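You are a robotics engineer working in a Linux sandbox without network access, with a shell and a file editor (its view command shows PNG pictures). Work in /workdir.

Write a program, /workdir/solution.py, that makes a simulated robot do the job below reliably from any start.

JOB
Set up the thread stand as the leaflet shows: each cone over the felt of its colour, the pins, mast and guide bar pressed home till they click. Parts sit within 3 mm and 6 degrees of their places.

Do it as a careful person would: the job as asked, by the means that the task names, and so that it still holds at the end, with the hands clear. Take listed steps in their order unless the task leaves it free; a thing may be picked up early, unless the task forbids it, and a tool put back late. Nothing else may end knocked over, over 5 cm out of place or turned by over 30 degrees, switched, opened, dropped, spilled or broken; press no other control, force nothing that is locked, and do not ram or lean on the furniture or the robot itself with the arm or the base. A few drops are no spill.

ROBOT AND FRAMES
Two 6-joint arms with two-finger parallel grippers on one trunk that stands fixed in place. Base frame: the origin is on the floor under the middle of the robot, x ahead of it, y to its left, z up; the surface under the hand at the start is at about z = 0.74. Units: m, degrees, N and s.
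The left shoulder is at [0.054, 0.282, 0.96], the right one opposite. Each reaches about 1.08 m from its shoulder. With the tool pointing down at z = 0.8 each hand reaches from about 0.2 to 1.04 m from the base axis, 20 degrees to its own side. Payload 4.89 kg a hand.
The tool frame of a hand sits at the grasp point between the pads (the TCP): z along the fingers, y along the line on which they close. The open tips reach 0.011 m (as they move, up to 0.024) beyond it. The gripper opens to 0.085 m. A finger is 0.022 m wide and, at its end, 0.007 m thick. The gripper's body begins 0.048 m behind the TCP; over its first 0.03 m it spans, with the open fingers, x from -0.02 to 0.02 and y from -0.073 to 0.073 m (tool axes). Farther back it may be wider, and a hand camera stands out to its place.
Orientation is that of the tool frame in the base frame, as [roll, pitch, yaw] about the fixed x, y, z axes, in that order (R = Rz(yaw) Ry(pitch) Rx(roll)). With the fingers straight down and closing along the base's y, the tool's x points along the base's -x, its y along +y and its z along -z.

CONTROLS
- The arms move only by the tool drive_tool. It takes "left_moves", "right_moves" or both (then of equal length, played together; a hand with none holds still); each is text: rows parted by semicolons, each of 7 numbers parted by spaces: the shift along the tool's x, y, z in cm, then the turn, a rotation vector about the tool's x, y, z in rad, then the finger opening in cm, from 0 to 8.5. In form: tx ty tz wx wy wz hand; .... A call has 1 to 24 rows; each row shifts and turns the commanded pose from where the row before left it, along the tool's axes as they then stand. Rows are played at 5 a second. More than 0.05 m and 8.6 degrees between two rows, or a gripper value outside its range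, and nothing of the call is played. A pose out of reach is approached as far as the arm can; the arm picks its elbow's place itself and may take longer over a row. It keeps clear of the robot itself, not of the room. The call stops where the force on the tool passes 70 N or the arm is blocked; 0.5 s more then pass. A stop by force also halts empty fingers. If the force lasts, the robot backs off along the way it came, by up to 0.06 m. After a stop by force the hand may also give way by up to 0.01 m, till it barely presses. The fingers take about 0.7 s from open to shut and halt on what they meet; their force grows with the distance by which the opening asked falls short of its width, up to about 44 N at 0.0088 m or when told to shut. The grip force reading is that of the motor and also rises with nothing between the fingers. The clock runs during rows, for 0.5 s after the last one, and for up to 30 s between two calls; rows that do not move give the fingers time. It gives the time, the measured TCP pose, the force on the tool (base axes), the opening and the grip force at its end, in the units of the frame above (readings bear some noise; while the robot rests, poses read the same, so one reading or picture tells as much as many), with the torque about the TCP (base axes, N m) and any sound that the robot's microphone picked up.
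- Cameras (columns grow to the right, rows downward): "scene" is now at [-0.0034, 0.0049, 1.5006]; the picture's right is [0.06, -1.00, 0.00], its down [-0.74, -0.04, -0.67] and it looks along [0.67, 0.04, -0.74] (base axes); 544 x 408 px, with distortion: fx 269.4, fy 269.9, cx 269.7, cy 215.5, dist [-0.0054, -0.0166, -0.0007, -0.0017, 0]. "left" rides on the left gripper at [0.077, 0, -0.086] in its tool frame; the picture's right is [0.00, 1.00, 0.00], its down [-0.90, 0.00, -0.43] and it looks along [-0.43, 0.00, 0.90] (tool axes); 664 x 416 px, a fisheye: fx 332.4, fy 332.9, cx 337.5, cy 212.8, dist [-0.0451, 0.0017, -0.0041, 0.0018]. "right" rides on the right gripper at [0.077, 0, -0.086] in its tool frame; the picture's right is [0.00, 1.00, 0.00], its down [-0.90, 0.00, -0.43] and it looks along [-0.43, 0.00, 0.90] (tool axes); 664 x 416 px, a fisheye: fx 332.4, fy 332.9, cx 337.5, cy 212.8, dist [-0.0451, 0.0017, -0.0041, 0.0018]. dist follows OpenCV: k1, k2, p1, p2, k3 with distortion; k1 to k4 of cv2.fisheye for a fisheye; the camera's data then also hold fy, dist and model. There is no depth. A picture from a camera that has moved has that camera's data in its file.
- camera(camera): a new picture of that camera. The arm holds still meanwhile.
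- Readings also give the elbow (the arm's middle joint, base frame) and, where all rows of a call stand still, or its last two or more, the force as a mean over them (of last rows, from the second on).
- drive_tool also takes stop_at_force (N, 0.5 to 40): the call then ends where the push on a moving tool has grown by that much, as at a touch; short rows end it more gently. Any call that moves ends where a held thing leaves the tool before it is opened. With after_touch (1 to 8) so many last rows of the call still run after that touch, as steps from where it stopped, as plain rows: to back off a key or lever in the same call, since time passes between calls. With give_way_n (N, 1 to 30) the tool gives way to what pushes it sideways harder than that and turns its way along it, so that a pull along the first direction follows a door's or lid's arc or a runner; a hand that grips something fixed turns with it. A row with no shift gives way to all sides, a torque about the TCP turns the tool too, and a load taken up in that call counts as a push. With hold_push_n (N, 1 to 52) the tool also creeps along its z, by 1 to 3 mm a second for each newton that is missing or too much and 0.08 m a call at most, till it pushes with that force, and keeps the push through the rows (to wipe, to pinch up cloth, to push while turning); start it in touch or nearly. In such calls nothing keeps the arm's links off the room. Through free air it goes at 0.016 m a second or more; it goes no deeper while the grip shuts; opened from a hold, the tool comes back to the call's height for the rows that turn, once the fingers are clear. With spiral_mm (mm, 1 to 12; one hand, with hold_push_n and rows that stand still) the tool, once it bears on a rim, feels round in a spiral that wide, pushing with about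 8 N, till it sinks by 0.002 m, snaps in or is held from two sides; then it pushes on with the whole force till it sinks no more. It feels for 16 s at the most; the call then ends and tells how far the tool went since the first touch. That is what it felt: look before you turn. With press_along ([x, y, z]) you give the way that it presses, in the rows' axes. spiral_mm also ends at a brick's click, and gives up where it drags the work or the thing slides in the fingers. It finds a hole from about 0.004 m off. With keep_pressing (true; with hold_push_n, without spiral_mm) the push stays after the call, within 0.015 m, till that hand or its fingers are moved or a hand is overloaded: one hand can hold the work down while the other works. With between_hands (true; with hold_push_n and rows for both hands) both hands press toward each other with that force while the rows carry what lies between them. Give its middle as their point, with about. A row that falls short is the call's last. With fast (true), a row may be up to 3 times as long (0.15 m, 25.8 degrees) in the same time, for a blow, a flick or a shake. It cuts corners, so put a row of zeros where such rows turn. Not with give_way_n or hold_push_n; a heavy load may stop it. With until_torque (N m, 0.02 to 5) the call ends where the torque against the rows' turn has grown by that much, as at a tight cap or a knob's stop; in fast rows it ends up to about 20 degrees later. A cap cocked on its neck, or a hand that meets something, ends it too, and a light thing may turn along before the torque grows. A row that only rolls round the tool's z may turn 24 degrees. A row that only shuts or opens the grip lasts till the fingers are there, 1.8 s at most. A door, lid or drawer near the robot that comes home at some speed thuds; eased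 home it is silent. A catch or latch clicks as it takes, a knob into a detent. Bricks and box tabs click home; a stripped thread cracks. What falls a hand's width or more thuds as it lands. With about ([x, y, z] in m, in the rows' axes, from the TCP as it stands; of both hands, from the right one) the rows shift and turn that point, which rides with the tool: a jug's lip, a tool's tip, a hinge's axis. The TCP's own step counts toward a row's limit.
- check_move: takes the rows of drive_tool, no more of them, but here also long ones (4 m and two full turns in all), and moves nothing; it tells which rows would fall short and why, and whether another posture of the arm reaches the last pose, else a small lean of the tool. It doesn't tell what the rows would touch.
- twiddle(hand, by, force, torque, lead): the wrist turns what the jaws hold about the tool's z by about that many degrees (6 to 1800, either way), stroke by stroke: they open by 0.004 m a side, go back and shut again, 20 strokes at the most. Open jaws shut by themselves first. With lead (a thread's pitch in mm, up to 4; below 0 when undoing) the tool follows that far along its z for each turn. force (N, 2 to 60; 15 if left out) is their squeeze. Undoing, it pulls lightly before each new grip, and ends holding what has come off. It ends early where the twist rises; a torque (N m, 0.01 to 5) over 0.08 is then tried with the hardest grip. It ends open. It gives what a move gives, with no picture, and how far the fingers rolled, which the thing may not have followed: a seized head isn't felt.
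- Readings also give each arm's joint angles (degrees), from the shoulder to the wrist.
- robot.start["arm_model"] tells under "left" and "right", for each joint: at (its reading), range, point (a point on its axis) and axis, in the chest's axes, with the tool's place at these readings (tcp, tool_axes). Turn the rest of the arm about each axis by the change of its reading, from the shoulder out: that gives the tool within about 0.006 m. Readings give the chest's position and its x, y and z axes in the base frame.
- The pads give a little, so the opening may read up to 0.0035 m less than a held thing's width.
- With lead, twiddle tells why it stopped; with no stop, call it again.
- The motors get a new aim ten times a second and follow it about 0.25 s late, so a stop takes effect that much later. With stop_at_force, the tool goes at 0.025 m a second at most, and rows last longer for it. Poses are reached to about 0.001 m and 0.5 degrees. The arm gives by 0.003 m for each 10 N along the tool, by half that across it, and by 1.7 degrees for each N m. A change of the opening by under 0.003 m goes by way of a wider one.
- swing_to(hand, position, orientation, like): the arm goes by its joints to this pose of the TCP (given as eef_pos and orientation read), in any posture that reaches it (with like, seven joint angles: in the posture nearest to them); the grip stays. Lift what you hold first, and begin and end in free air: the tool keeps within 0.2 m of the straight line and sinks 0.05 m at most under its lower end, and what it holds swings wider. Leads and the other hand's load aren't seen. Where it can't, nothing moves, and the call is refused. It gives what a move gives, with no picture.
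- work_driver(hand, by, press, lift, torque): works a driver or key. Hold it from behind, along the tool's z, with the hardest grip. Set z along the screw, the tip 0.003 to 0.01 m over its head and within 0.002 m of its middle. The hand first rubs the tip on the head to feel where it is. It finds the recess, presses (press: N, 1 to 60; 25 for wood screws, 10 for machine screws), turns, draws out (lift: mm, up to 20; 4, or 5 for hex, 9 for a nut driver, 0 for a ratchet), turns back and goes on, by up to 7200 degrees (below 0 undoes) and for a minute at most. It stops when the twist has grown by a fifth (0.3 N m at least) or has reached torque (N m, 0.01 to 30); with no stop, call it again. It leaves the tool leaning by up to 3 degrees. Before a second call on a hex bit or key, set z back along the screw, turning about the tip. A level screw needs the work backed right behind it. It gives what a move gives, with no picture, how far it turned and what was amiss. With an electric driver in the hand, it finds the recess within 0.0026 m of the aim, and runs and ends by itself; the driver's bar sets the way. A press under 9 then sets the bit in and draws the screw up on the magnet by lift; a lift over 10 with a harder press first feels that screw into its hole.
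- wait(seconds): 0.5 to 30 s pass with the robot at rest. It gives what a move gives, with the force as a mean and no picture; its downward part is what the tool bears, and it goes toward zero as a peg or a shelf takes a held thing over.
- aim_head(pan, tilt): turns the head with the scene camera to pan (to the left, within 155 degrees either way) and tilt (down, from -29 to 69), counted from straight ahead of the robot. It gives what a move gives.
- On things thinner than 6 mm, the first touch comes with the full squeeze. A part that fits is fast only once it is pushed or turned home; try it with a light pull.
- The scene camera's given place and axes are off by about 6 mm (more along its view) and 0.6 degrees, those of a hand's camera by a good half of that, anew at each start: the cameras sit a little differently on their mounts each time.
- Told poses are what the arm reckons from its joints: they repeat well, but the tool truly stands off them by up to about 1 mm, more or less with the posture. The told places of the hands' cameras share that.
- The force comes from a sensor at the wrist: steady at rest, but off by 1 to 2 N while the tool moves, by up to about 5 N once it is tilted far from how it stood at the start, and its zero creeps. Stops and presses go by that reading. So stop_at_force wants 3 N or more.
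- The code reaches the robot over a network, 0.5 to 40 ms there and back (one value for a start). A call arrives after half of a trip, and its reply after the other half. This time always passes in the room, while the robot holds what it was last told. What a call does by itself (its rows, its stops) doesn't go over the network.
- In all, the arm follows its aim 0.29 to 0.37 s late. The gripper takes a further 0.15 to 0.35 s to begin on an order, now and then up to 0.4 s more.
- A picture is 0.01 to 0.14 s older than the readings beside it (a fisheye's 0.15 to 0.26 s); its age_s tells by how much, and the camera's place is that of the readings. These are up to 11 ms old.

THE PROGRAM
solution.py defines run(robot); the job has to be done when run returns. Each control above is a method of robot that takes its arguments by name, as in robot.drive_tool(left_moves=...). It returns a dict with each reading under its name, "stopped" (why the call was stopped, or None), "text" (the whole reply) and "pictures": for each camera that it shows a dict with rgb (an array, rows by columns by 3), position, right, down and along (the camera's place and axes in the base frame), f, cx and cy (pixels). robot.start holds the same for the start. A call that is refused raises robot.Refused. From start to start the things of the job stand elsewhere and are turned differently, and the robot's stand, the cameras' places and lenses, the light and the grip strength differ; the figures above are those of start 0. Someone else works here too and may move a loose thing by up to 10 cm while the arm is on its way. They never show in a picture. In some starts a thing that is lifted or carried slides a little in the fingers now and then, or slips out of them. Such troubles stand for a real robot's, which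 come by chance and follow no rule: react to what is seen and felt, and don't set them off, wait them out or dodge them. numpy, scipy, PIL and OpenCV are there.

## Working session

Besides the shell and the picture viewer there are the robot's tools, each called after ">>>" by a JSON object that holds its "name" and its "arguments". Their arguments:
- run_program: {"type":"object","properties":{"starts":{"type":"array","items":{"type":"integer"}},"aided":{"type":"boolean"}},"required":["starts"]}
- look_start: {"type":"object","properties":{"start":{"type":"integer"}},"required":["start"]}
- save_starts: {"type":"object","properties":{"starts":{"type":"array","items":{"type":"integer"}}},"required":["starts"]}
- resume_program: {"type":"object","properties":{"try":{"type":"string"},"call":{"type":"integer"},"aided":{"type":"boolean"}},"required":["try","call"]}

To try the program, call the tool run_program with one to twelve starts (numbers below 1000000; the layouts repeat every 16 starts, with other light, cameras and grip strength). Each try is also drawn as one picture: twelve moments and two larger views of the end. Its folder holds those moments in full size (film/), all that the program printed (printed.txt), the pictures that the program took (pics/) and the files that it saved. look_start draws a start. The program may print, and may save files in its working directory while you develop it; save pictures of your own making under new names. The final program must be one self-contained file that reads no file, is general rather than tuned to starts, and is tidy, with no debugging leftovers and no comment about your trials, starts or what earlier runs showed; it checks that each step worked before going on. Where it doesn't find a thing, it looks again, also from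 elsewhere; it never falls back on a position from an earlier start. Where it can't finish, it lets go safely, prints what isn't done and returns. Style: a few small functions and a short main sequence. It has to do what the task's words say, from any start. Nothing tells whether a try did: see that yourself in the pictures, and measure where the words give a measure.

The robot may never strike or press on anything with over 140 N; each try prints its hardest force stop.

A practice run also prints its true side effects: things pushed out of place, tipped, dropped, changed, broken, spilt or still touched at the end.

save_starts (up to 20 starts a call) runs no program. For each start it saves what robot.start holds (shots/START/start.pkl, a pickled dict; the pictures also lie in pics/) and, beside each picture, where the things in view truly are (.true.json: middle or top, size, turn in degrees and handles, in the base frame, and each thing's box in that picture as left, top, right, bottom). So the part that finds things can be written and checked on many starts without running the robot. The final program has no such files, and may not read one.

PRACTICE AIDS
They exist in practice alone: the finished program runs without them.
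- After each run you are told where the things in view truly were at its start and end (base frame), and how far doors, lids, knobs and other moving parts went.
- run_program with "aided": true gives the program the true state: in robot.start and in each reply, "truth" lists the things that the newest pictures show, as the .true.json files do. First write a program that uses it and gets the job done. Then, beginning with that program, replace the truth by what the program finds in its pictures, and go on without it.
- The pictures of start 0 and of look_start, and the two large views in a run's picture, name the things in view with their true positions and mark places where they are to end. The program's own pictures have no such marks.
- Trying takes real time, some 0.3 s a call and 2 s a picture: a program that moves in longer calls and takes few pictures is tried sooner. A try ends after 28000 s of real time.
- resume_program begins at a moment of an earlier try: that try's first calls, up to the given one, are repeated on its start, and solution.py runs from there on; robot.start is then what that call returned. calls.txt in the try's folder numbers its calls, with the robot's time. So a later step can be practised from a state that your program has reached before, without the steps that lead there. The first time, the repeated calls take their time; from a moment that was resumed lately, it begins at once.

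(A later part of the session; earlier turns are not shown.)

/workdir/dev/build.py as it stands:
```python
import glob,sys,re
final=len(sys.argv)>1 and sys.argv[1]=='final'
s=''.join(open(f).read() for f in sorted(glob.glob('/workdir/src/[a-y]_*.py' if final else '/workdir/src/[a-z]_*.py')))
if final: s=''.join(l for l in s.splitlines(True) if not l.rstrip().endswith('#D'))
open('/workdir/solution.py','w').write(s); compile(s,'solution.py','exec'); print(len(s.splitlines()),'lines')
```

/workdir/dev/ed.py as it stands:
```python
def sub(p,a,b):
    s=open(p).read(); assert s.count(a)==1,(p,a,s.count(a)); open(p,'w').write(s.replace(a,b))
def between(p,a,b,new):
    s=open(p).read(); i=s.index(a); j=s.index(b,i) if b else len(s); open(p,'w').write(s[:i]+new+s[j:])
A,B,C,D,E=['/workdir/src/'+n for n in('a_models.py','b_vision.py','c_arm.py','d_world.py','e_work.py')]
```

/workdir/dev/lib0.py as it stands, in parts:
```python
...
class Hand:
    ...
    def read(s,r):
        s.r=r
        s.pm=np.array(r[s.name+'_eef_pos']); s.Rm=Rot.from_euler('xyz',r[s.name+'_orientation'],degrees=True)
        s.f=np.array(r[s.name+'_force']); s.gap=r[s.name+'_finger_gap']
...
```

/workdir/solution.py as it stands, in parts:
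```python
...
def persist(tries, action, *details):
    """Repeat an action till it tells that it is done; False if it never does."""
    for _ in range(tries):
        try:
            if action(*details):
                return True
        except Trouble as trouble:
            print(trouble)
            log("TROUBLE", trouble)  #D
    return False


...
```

```bash
cd /workdir && cat src/a_models.py src/b_vision.py | grep -v '#D$'
```

```text
"""Set up the thread stand in the leaflet's order: pins, holders, cones, caps, mast, guide bar.

Poses are 4 x 4 matrices in the base frame (metres). A thing's own frame lies in
the middle of its underside, z up.
"""
from dataclasses import dataclass
from itertools import product

import cv2
import numpy as np
from scipy.ndimage import binary_fill_holes
from scipy.optimize import least_squares
from scipy.spatial import cKDTree
from scipy.spatial.transform import Rotation

TABLE = 0.74
UP = np.array([0.0, 0.0, 1.0])
inv = np.linalg.inv


class Trouble(Exception):
    """A step did not work out."""


# ---------------------------------------------------------------- geometry

def frame(position=(0, 0, 0), rotvec=(0, 0, 0)):
    pose = np.eye(4)
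    pose[:3, :3] = cv2.Rodrigues(np.array(rotvec, float))[0]
    pose[:3, 3] = position
    return pose


def turn(axis, degrees):
    return frame(rotvec=np.eye(3)["xyz".index(axis)] * np.radians(degrees))


def shifted(pose, by):
    return frame(by) @ pose


def raised(pose, by):
    return shifted(pose, UP * by)


def apply(pose, points):
    return np.asarray(points, float) @ pose[:3, :3].T + pose[:3, 3]


def rotvec_of(pose):
    return Rotation.from_matrix(pose[:3, :3]).as_rotvec()


def yaw_of(pose):
    return np.degrees(np.arctan2(pose[1, 0], pose[0, 0]))


def tilt_of(pose):
    return np.degrees(np.arccos(np.clip(pose[2, 2], -1, 1)))


def apart(one, other):
    return np.linalg.norm(one[:3, 3] - other[:3, 3])


def ramp(value, zero, one):
    return np.clip((value - zero) / (one - zero), 0, 1)


# ---------------------------------------------------------------- shapes
# A shape is a list of small convex pieces, each given by its corners (sizes in mm).

def drum(radius, bottom, top, top_radius=None, x=0, y=0):
    angles = np.linspace(0, 2 * np.pi, 32, endpoint=False)
    levels = np.linspace(bottom, top, 2 + int((top - bottom) // 25))
    radii = np.linspace(radius, top_radius or radius, len(levels))
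    rims = [np.c_[x + r * np.cos(angles), y + r * np.sin(angles), np.full(32, z)] / 1000
            for r, z in zip(radii, levels)]
    return [np.vstack(pair) for pair in zip(rims, rims[1:])]


def brick(length, width, bottom, top, x=0, y=0, tile=25):
    def spans(low, high):
        cuts = np.linspace(low, high, 2 + int((high - low) // tile)) / 1000
        return list(zip(cuts, cuts[1:]))
    return [np.array([(a, b, c) for a in xs for b in ys for c in zs])
            for xs in spans(x - length / 2, x + length / 2)
            for ys in spans(y - width / 2, y + width / 2) for zs in spans(bottom, top)]


FELTS = {"yellow": (-88, -14), "green": (0, -14), "red": (88, -14)}
SLOT = (0, 38)
BLOCK_HOLES = (-90, -35, 20)
BLOCK_SLOT = 85
LEAFLET_LEAN = 29
RODS = ("pin", "mast")

# How each thing looks from above: (colour, shape), later layers over earlier ones.
LOOKS = {
    "base": [(None, brick(270, 112, 0, 18))]
            + [(colour, drum(31, 18.5, 18.5, x=x, y=y)) for colour, (x, y) in FELTS.items()]
            + [("black", brick(14, 6.5, 18, 18, *SLOT))],
    "block": [("wood", brick(50, 240, 0, 24)),
              ("black", sum((drum(3.5, 24, 24, y=y) for y in BLOCK_HOLES), []))],
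    "leaflet": [("white", brick(300, 420, 0, 0, x=150, tile=30))],
    "pin": [(None, drum(3, 0, 12)), ("steel", drum(11, 12, 14.5)), (None, drum(4, 14.5, 105))],
    "holder": [("black", drum(24, 0, 3) + drum(13, 3, 31, 11) + drum(8, 31, 34))],
    "cap": [("blue", drum(16, 0, 3) + drum(8.8, 3, 14))],
    "mast": [(None, brick(14, 6, 0, 12)), ("collar", brick(22, 14, 12, 16)),
             (None, brick(16, 8, 16, 146)), ("collar", brick(19, 11, 146, 149)),
             (None, brick(14, 6, 149, 161))],
    "bar": [("orange", brick(200, 14, 0, 16) + brick(30, 18, 0, 16)),
            ("white", sum((drum(5.5, 16, 17, x=x) for x in (-88, -30, 30, 88)), []))],
    **{colour + " cone": [("white", drum(24, 0, 4)),
                          (colour, drum(24, 4, 7.5, 25.7) + drum(25.7, 7.5, 58, 20.5)
                           + drum(20.5, 58, 62, 17)),
                          ("white", drum(10, 62, 68)), ("black", drum(5, 68, 68))]
       for colour in FELTS},
}
CORNERS = {kind: np.unique(np.vstack([p for _, shape in layers for p in shape]).round(5), axis=0)
           for kind, layers in LOOKS.items()}
MIDDLES = {kind: (points.min(0) + points.max(0)) / 2 for kind, points in CORNERS.items()}


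def placed(pose, layers):
    return [(colour, [apply(pose, piece) for piece in shape]) for colour, shape in layers]


def family(kind):
    return kind.split()[-1]


# The leaflet's steps, and what stands in the block: (kind of part, its place there).
SEATS = [(kind.format(colour), frame(np.array([*felt, height]) / 1000))
         for kind, height in (("pin", 6.5), ("holder", 21), ("{} cone", 24), ("cap", 92))
         for colour, felt in FELTS.items()]
SEATS += [(kind, frame(np.array([*SLOT, height]) / 1000))
          for kind, height in (("mast", 6.5), ("bar", 156))]
RACK = [(kind, frame((0, y / 1000, 0.012)))
        for kind, y in zip(["pin"] * 3 + ["mast"], BLOCK_HOLES + (BLOCK_SLOT,))]


def fingertip(opening):
    """How far the tips reach beyond the TCP."""
    return np.sqrt(0.05715 ** 2 - (opening / 2 - 0.005) ** 2) - 0.033


def hand_boxes(opening):
    """Fingers, knuckles, body and camera as (middle, half size) in the tool frame."""
    tip, half = fingertip(opening), opening / 2
    boxes = [((0, 0, -0.063), (0.02, 0.064 + opening / 9, 0.015)),
             ((0, 0, -0.14), (0.04, 0.045, 0.065)), ((0.07, 0, -0.1), (0.03, 0.025, 0.022))]
    for side in (-1, 1):
        boxes += [((0, side * (half + 0.004), tip - 0.019), (0.011, 0.004, 0.019)),
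                  ((0, side * (half + 0.009), tip - 0.033), (0.009, 0.008, 0.014)),
                  ((0, side * (half + 0.018), tip - 0.054), (0.018, 0.018, 0.016))]
    return np.array(boxes)


def box_pieces(boxes):
    return [piece + middle for middle, half in boxes
            for piece in brick(*half[:2] * 2000, -half[2] * 1000, half[2] * 1000)]


def box_corners(boxes):
    signs = np.array([(a, b, c) for a in (-1, 1) for b in (-1, 1) for c in (-1, 1)])
    return boxes[:, None, 0] + boxes[:, None, 1] * signs


def box_bottoms(tool, boxes):
    return apply(tool, boxes[:, 0])[:, 2] - boxes[:, 1] @ np.abs(tool[2, :3])


# ---------------------------------------------------------------- pictures

HUES = {"red": (0, 11, 0.45), "orange": (24, 12, 0.7), "wood": (29, 12, 0.45),
        "yellow": (49, 13, 0.45), "green": (125, 40, 0.45), "blue": (226, 35, 0.45)}
FAINT = 0.3    # a contrast that speaks neither for nor against a thing


def disc(radius):
    return cv2.getStructuringElement(cv2.MORPH_ELLIPSE, (2 * radius + 1,) * 2)


class View:
    """A picture, its camera's pose and the pixels that something known hides."""

    def __init__(self, picture, correction=np.eye(4)):
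        self.lens = picture
        self.told = frame(picture["position"])
        axes = np.array([picture[name] for name in ("right", "down", "along")]).T
        self.told[:3, :3] = Rotation.from_matrix(axes).as_matrix()
        self.pose = self.told @ correction
        rgb = cv2.GaussianBlur(picture["rgb"].astype(np.float32), (0, 0), 0.6)
        plain = (rgb.max(2) > 50) & (rgb.min(2) > 0.55 * rgb.max(2))
        self.rgb = rgb / np.median(rgb[plain], axis=0)
        self.hidden = np.zeros(rgb.shape[:2], np.uint8)
        self.explained = np.zeros_like(self.hidden)
        self.maps = {}

    def project(self, points):
        q = (np.asarray(points, float) - self.pose[:3, 3]) @ self.pose[:3, :3]
        lens, k = self.lens, self.lens["dist"]
        if lens["model"] == "fisheye":
            radius = np.hypot(q[..., 0], q[..., 1]) + 1e-12
            angle = np.minimum(np.arctan2(radius, q[..., 2]), 1.6)
            scale = angle * np.polyval([*k[3::-1], 1], angle ** 2) / radius
            x, y = q[..., 0] * scale, q[..., 1] * scale
        else:
            a, b = q[..., 0] / q[..., 2], q[..., 1] / q[..., 2]
            r2 = np.minimum(a * a + b * b, 2.0)
            scale = np.polyval([k[4], k[1], k[0], 1], r2)
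            x = a * scale + 2 * k[2] * a * b + k[3] * (r2 + 2 * a * a)
            y = b * scale + 2 * k[3] * a * b + k[2] * (r2 + 2 * b * b)
        return np.stack([lens["cx"] + lens["f"] * x, lens["cy"] + lens["fy"] * y], -1)

    def ground(self, pixel, height):
        """The point at that height which a pixel shows."""
        lens = self.lens
        matrix = np.array([[lens["f"], 0, lens["cx"]], [0, lens["fy"], lens["cy"]], [0, 0, 1]])
        model = cv2.fisheye if lens["model"] == "fisheye" else cv2
        flat = model.undistortPoints(np.array([[pixel]], float), matrix, np.array(lens["dist"]))
        ray = self.pose[:3, :3] @ [*flat.ravel(), 1]
        return self.pose[:3, 3] + ray * (height - self.pose[2, 3]) / min(ray[2], -1e-3)

    def likeness(self, colour):
        """For each pixel, from 0 to 1, how much it is of that colour."""
        if colour not in self.maps:
            hue, saturation, value = cv2.split(cv2.cvtColor(self.rgb, cv2.COLOR_RGB2HSV))
            chroma = saturation * value
            if colour == "black":
                like = ramp(np.log(value + chroma + 0.02), 0.3, -1.5)
            elif colour == "collar":
                round_it = cv2.morphologyEx(value, cv2.MORPH_CLOSE, disc(8))
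                like = ramp(value / (round_it + 0.01), 0.85, 0.5)
            elif colour == "white":
                like = ramp(value - chroma, 0.5, 1.5)
            elif colour == "steel":
                like = ramp(saturation, 0.55, 0.15)
            elif colour == "shiny":
                like = self.glints(ramp(saturation, 0.6, 0.4))
            else:
                middle, width, full = HUES[colour]
                off = np.abs((hue - middle + 180) % 360 - 180)
                like = (ramp(off, width * 1.3, width * 0.7) * ramp(saturation, full - 0.3, full)
                        * ramp(chroma, 0.04, 0.12))
            self.maps[colour] = like.astype(np.float32)
        return self.maps[colour]

    def glints(self, grey):
        """Bare metal: grey patches full of fine detail that no known thing accounts for."""
        level = np.sqrt(self.rgb.mean(2))
        detail = np.abs(level - cv2.GaussianBlur(level, (0, 0), 1.2))
        like = ramp(detail / (np.median(detail) + 0.002), 2.5, 7) * grey
        known = self.hidden | self.explained > 0
        like = cv2.dilate(np.float32(like * ~known), disc(4))
        enclosed = binary_fill_holes(known | (like > 0.5))
        faces = enclosed * cv2.morphologyEx(like, cv2.MORPH_CLOSE, disc(9))
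        return cv2.erode(np.maximum(like, faces), disc(5))

    def explain(self, pose, layers):
        """Note the edges and the sides of a slab, which are not to be taken for metal."""
        top = [piece[1::2] for piece in layers[0][1]]
        labels = self.paint(placed(pose, [layers[0], (None, top), *layers[1:]]))[0]
        edges = cv2.morphologyEx(labels, cv2.MORPH_GRADIENT, disc(3)) > 0
        self.explained |= edges | (labels == 1)

    def facing(self, pose, layers):
        """The layers put at a pose, in the order in which they cover each other from here."""
        names = {None: "shiny", "steel": "shiny"} if tilt_of(pose) > 45 else {"collar": "black"}
        layers = [(names.get(colour, colour), shape) for colour, shape in layers]
        eye = apply(inv(pose), self.pose[:3, 3])[2]
        over = [layer for layer in layers if layer[1][0][0, 2] > eye]
        under = [layer for layer in layers if layer[1][0][0, 2] <= eye]
        return placed(pose, over[::-1] + under)

    def paint(self, layers):
        """A picture of the layers' numbers (from 1), and each piece's outline."""
        labels = np.zeros_like(self.hidden)
        outlines = []
        for number, (colour, shape) in enumerate(layers, 1):
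            for piece, pixels in zip(shape, np.split(self.project(np.vstack(shape)),
                                                     np.cumsum([len(p) for p in shape[:-1]]))):
                order = cv2.convexHull(pixels.astype(np.float32), returnPoints=False).ravel()
                cv2.fillConvexPoly(labels, np.int32(pixels[order] * 16), number, shift=4)
                if colour and len(order) > 2:
                    outlines.append((number, piece[order], pixels[order]))
        return labels, outlines

    def hide(self, layers):
        self.hidden |= cv2.dilate(np.uint8(self.paint(layers)[0] > 0), np.ones((5, 5), np.uint8))

    def sample(self, image, pixels, outside=0, how=cv2.INTER_LINEAR):
        pixels = np.float32(pixels).reshape(len(pixels), -1, 2)
        return cv2.remap(image, pixels[..., 0], pixels[..., 1], how, borderValue=outside)


def contour(view, layers):
    """Points on the visible borders of the layers: number, place, pixel, outward normal."""
    labels, outlines = view.paint(layers)
    rows = []
    for number, points, pixels in outlines:
        points, pixels = np.vstack([points, points[:1]]), np.vstack([pixels, pixels[:1]])
        sides = np.diff(pixels, axis=0)
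        run = np.r_[0, np.cumsum(np.linalg.norm(sides, axis=1) + 1e-9)]
        at = np.arange(0.7, run[-1], 2.0)
        side = sides[np.searchsorted(run, at) - 1]
        normals = side[:, ::-1] * [1, -1] / np.linalg.norm(side, axis=1)[:, None]
        rows.append(np.c_[np.full(len(at), number),
                          np.array([np.interp(at, run, c) for c in points.T]).T, normals])
    rows = np.vstack(rows)
    numbers, points, normals = rows[:, 0].astype(int), rows[:, 1:4], rows[:, 4:]
    pixels = view.project(points)
    probes = pixels[:, None] + normals[:, None] * np.array([-1.5, 2.0])[:, None]
    inner, outer = view.sample(labels, probes, 0, cv2.INTER_NEAREST).T
    clear = ~view.sample(view.hidden, probes, 1, cv2.INTER_NEAREST).any(1)
    keep = (inner <= numbers) & (outer < numbers) & clear
    return numbers[keep], points[keep], pixels[keep], normals[keep]


def find_edges(view, layers, reach):
    """For each border point the nearest colour edge: point, its pixel, normal, weight."""
    numbers, points, pixels, normals = contour(view, layers)
    if not len(points):
        return points, pixels, normals, np.zeros(0)
    steps = np.arange(-reach - 2, reach + 2.1, 0.5)
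    probes = pixels[:, None] + normals[:, None] * steps[:, None]
    like = np.zeros(probes.shape[:2])
    for number in np.unique(numbers):
        rows = numbers == number
        like[rows] = view.sample(view.likeness(layers[number - 1][0]), probes[rows])
    rgb = view.sample(view.rgb, probes)
    change = np.linalg.norm(rgb[:, 6:-2] - rgb[:, 2:-6], axis=2)
    drop = np.maximum(like[:, :-8] - like[:, 8:], 0)
    steps = steps[4:-4]
    peaks = (change[:, 1:-1] >= change[:, :-2]) & (change[:, 1:-1] > change[:, 2:])
    merit = peaks * (drop * np.sqrt(change) * np.exp(-0.5 * (steps / reach) ** 2))[:, 1:-1]
    best, rows = merit.argmax(1) + 1, np.arange(len(points))
    before, top, after = (change[rows, best + i] for i in (-1, 0, 1))
    vertex = 0.25 * (after - before) / (2 * top - before - after + 1e-9)
    offset = steps[best] + np.clip(vertex, -1, 1)
    return points, pixels + normals * offset[:, None], normals, ramp(merit.max(1), 0.015, 0.08)


def edge_misses(view, pose, points, edges, normals):
    """How far (pixels) the points, moved by a pose, lie from their edges."""
    return ((view.project(apply(pose, points)) - edges) * normals).sum(1)


def refine(views, layers, pose, freedom, reaches=(8, 5, 3, 3), pivot=None):
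    """Fit a pose to the pictures' edges. Gives it with the share of its border that is found.

    freedom: how far the pose may be off along (mm) and about (degrees) the pivot's axes.
    """
    pivot = frame(pose[:3, 3]) if pivot is None else pivot
    scale = np.array(freedom) * np.repeat([0.001, np.pi / 180], 3)
    found = np.zeros(6)

    def move(amounts):
        return pivot @ frame(*(amounts * scale).reshape(2, 3)) @ inv(pivot)

    for reach in reaches:
        moved = move(found) @ pose
        sights = [find_edges(view, view.facing(moved, layers), reach) for view in views]
        weights, back = np.concatenate([sight[3] for sight in sights]), inv(move(found))
        if weights.sum() < 8:
            return pose, 0.0

        def misses(amounts):
            return np.concatenate([edge_misses(view, move(amounts) @ back, *sight[:3])
                                   for view, sight in zip(views, sights)])

        for _ in range(4):
            miss = misses(found)
            slopes = np.array([(misses(found + step) - miss) * 1e3 for step in np.eye(6) * 1e-3])
            trust = slopes * weights / (1 + (miss / (reach / 5)) ** 2) / 2
            found -= np.linalg.solve(trust @ slopes.T + np.eye(6), trust @ miss + found)
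    return move(found) @ pose, np.mean(weights * (np.abs(misses(found)) < 1.3))


def best_fit(views, layers, poses, *details):
    """Refine each of the poses, the likeliest first, till one fits well; gives the best."""
    best = None, -1.0
    for pose in poses:
        best = max(best, refine(views, layers, pose, *details), key=lambda fit: fit[1])
        if best[1] > 0.8:
            break
    return best


def contrast(view, layers, pose, offsets):
    """How much the layers' colours stand out in the picture at each of the offsets (pixels)."""
    layers = view.facing(pose, layers)
    labels = view.paint(layers)[0]
    x, y, width, height = cv2.boundingRect(labels)
    offsets = np.int32(np.clip(np.round(offsets), -200, 200))
    leeway, rim = np.abs(offsets).max(), int(np.clip(0.2 * min(width, height), 2, 6))
    labels = np.pad(labels[y:y + height, x:x + width], rim)
    size = (width + 2 * (rim + leeway), height + 2 * (rim + leeway))
    window = np.float32([[1, 0, rim + leeway - x], [0, 1, rim + leeway - y]])
    clear = cv2.warpAffine(np.float32(view.hidden == 0), window, size)
    score, area = np.zeros((2 * leeway + 1,) * 2), 0
    for colour in dict.fromkeys(colour for colour, _ in layers if colour):
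        inside = np.isin(labels, [n for n, layer in enumerate(layers, 1) if layer[0] == colour])
        if inside.sum() < 6:
            continue
        round_it = cv2.dilate(np.uint8(inside), np.ones((2 * rim + 1,) * 2, np.uint8)) > inside
        like = cv2.warpAffine(view.likeness(colour), window, size) * clear
        seen, rest = ([cv2.matchTemplate(image, np.float32(mask), cv2.TM_CCORR) / mask.sum()
                       for image in (like, clear)] for mask in (inside, round_it))
        stands_out = seen[0] / np.maximum(seen[1], 0.7) - rest[0] / np.maximum(rest[1], 0.3)
        weight = inside.sum() * (0.1 if colour == "shiny" else 1)
        score += np.sqrt(weight) * (stands_out - FAINT)
        area += weight
    score = score / np.sqrt(area) + FAINT if area else score
    return score[offsets[:, 1] + leeway, offsets[:, 0] + leeway]


def match(views, layers, pose, anchor, reach, rises=(0,)):
    """Slide a pose about over the table; gives the best contrast and the pose there."""
    point = apply(pose, anchor)
    pixel = np.linalg.norm(point - views[0].pose[:3, 3]) / views[0].lens["f"]
    steps = np.linspace(-reach, reach, 2 * min(int(reach / pixel) + 1, 35) + 1)
    moves = np.stack(np.meshgrid(steps, steps, rises), -1).reshape(-1, 3)
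    score = np.mean([contrast(view, layers, pose, view.project(point + moves) - view.project(point))
                     for view in views], axis=0)
    return score.max(), shifted(pose, moves[score.argmax()])


def search(view, layers, rests, allowed, colour):
    """Where the picture may show a thing in one of its resting poses: (score, pose), best first."""
    corners = np.vstack([piece for name, shape in layers if colour in (name, "shiny")
                         for piece in shape])
    anchor, sizes = (corners.min(0) + corners.max(0)) / 2, np.sort(np.ptp(corners, axis=0))
    mask = np.uint8((view.likeness(colour) > 0.6) & (view.hidden == 0))
    if colour == "shiny":
        mask[::120], mask[:, ::120] = 0, 0
    _, _, boxes, middles = cv2.connectedComponentsWithStats(mask)
    finds = []
    for box, middle in zip(boxes[1:], middles[1:]):
        spot = view.ground(middle, apply(rests[0], anchor)[2])
        pixel = np.linalg.norm(spot - view.pose[:3, 3]) / view.lens["f"]
        if box[4] < max(0.1 * sizes[1] * sizes[2] / pixel ** 2, 8) or not allowed(spot, 0.05):
            continue
        tries = []
        for rest in rests:
            point = apply(rest, anchor)
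            pose = shifted(rest, view.ground(middle, point[2]) - point)
            tries.append(match([view], layers, pose, anchor, (0.6 * max(box[2:4]) + 4) * pixel))
        pose = max(tries, key=lambda find: find[0])[1]
        finds.append(match([view], layers, pose, anchor, 4 * pixel))
    best = []
    for score, pose in sorted(finds, key=lambda find: -find[0]):
        fresh = all(apart(pose, other) > 0.03 for _, other in best)
        if score > FAINT and fresh and allowed(pose[:3, 3], 0):
            best.append((score, pose))
    return best


def rod_merit(views, kind, pose):
    """What a lying rod gains for being hard to see, less how much its looks go on past its ends."""
    length = np.ptp(CORNERS[kind][:, 2])
    echoes = [match(views, LOOKS[kind], pose @ frame((0, 0, step)), MIDDLES[kind], 0.003)[0]
              for step in (-length, length)]
    return 0.2 - max(np.mean(echoes) - 0.1, 0)


def recognise(views, kind, poses, headroom):
    """Which of the poses, moved a little, shows a part best in the pictures: (merit, pose)."""
    layers, middle = LOOKS[kind], MIDDLES[kind]
    guesses = [match(views, layers, pose, middle, 0.035, (0, 0.009, 0.018)) for pose in poses]
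    fits = [(0.0, poses[0])]
    for _, pose in sorted(guesses, key=lambda guess: -guess[0])[:8]:
        pose = match(views, layers, pose, middle, 0.004, (-0.004, 0, 0.004))[1]
        pose, share = refine(views, layers, pose, (3, 3, 3, 6, 6, 6), (10, 6, 4, 3, 3),
                             frame(apply(pose, middle)))
        gap = headroom(apply(pose, CORNERS[kind]))
        merit = share / 2 + match(views, layers, pose, middle, 0)[0]
        if kind not in RODS or tilt_of(pose) > 15:
            merit -= ramp(gap, -0.002, -0.012) + 0.15 * ramp(gap, 0.003, 0.01)
        if kind in RODS and tilt_of(pose) > 15:
            merit += rod_merit(views, kind, pose)
        fits.append((merit, pose))
    return max(fits, key=lambda fit: fit[0])
```

```bash
cd /workdir && cp -r src src_v7 && python3 - <<'EOF'
exec(open('dev/ed.py').read())
sub(E, '''    """Repeat an action till it tells that it is done; False if it never does."""
    for _ in range(tries):
        try:
            if action(*details):
                return True
        except Trouble as trouble:''', '''    """Repeat an action till it tells that it is done; False if it never does.

    A picture that shows nothing to fit ends in an error of numpy or OpenCV.
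    """
    for _ in range(tries):
        try:
            if action(*details):
                return True
        except (Trouble, ValueError, cv2.error) as trouble:''')
EOF
python3 dev/build.py final && python3 dev/unused.py; wc -l solution.py; grep -n -i -E "log\(|DBG|truth|open\(|pickle|start [0-9]|#D" solution.py; python3 -c "import ast;ast.parse(open('/workdir/solution.py').read())"; tail -45 solution.py; cp solution.py sol_final_b.py
```

```text
1624 lines
1624 solution.py
232:                like = ramp(np.log(value + chroma + 0.02), 0.3, -1.5)
    let_go(world, arm)
    raise Trouble(f"the {kind} did not go in")


def fit(world, kind, seat):
    """Go on with one step of the leaflet from wherever it stands; True once it is done."""
    arm = world.busy_arm() or fetch(world, kind, seat)
    if arm:
        install(world, arm, seat)
    return any(part.home and part.place is seat for part in world.parts)


# ---------------------------------------------------------------- the job

def finish(world):
    """Put down what is still held and take the hands away."""
    if world.busy_arm():
        let_go(world, world.busy_arm())
    world.park()
    return True


def persist(tries, action, *details):
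    """Repeat an action till it tells that it is done; False if it never does.

    A picture that shows nothing to fit ends in an error of numpy or OpenCV.
    """
    for _ in range(tries):
        try:
            if action(*details):
                return True
        except (Trouble, ValueError, cv2.error) as trouble:
            print(trouble)
    return False


def run(robot):
    world, to_do = World(robot), list(SEATS)
    if persist(3, prepare, world):
        while to_do and persist(14, fit, world, *to_do[0]):
            to_do.pop(0)
    persist(3, finish, world)
    print("not done: " + ", ".join(kind for kind, _ in to_do) if to_do else "the stand is set up")
```

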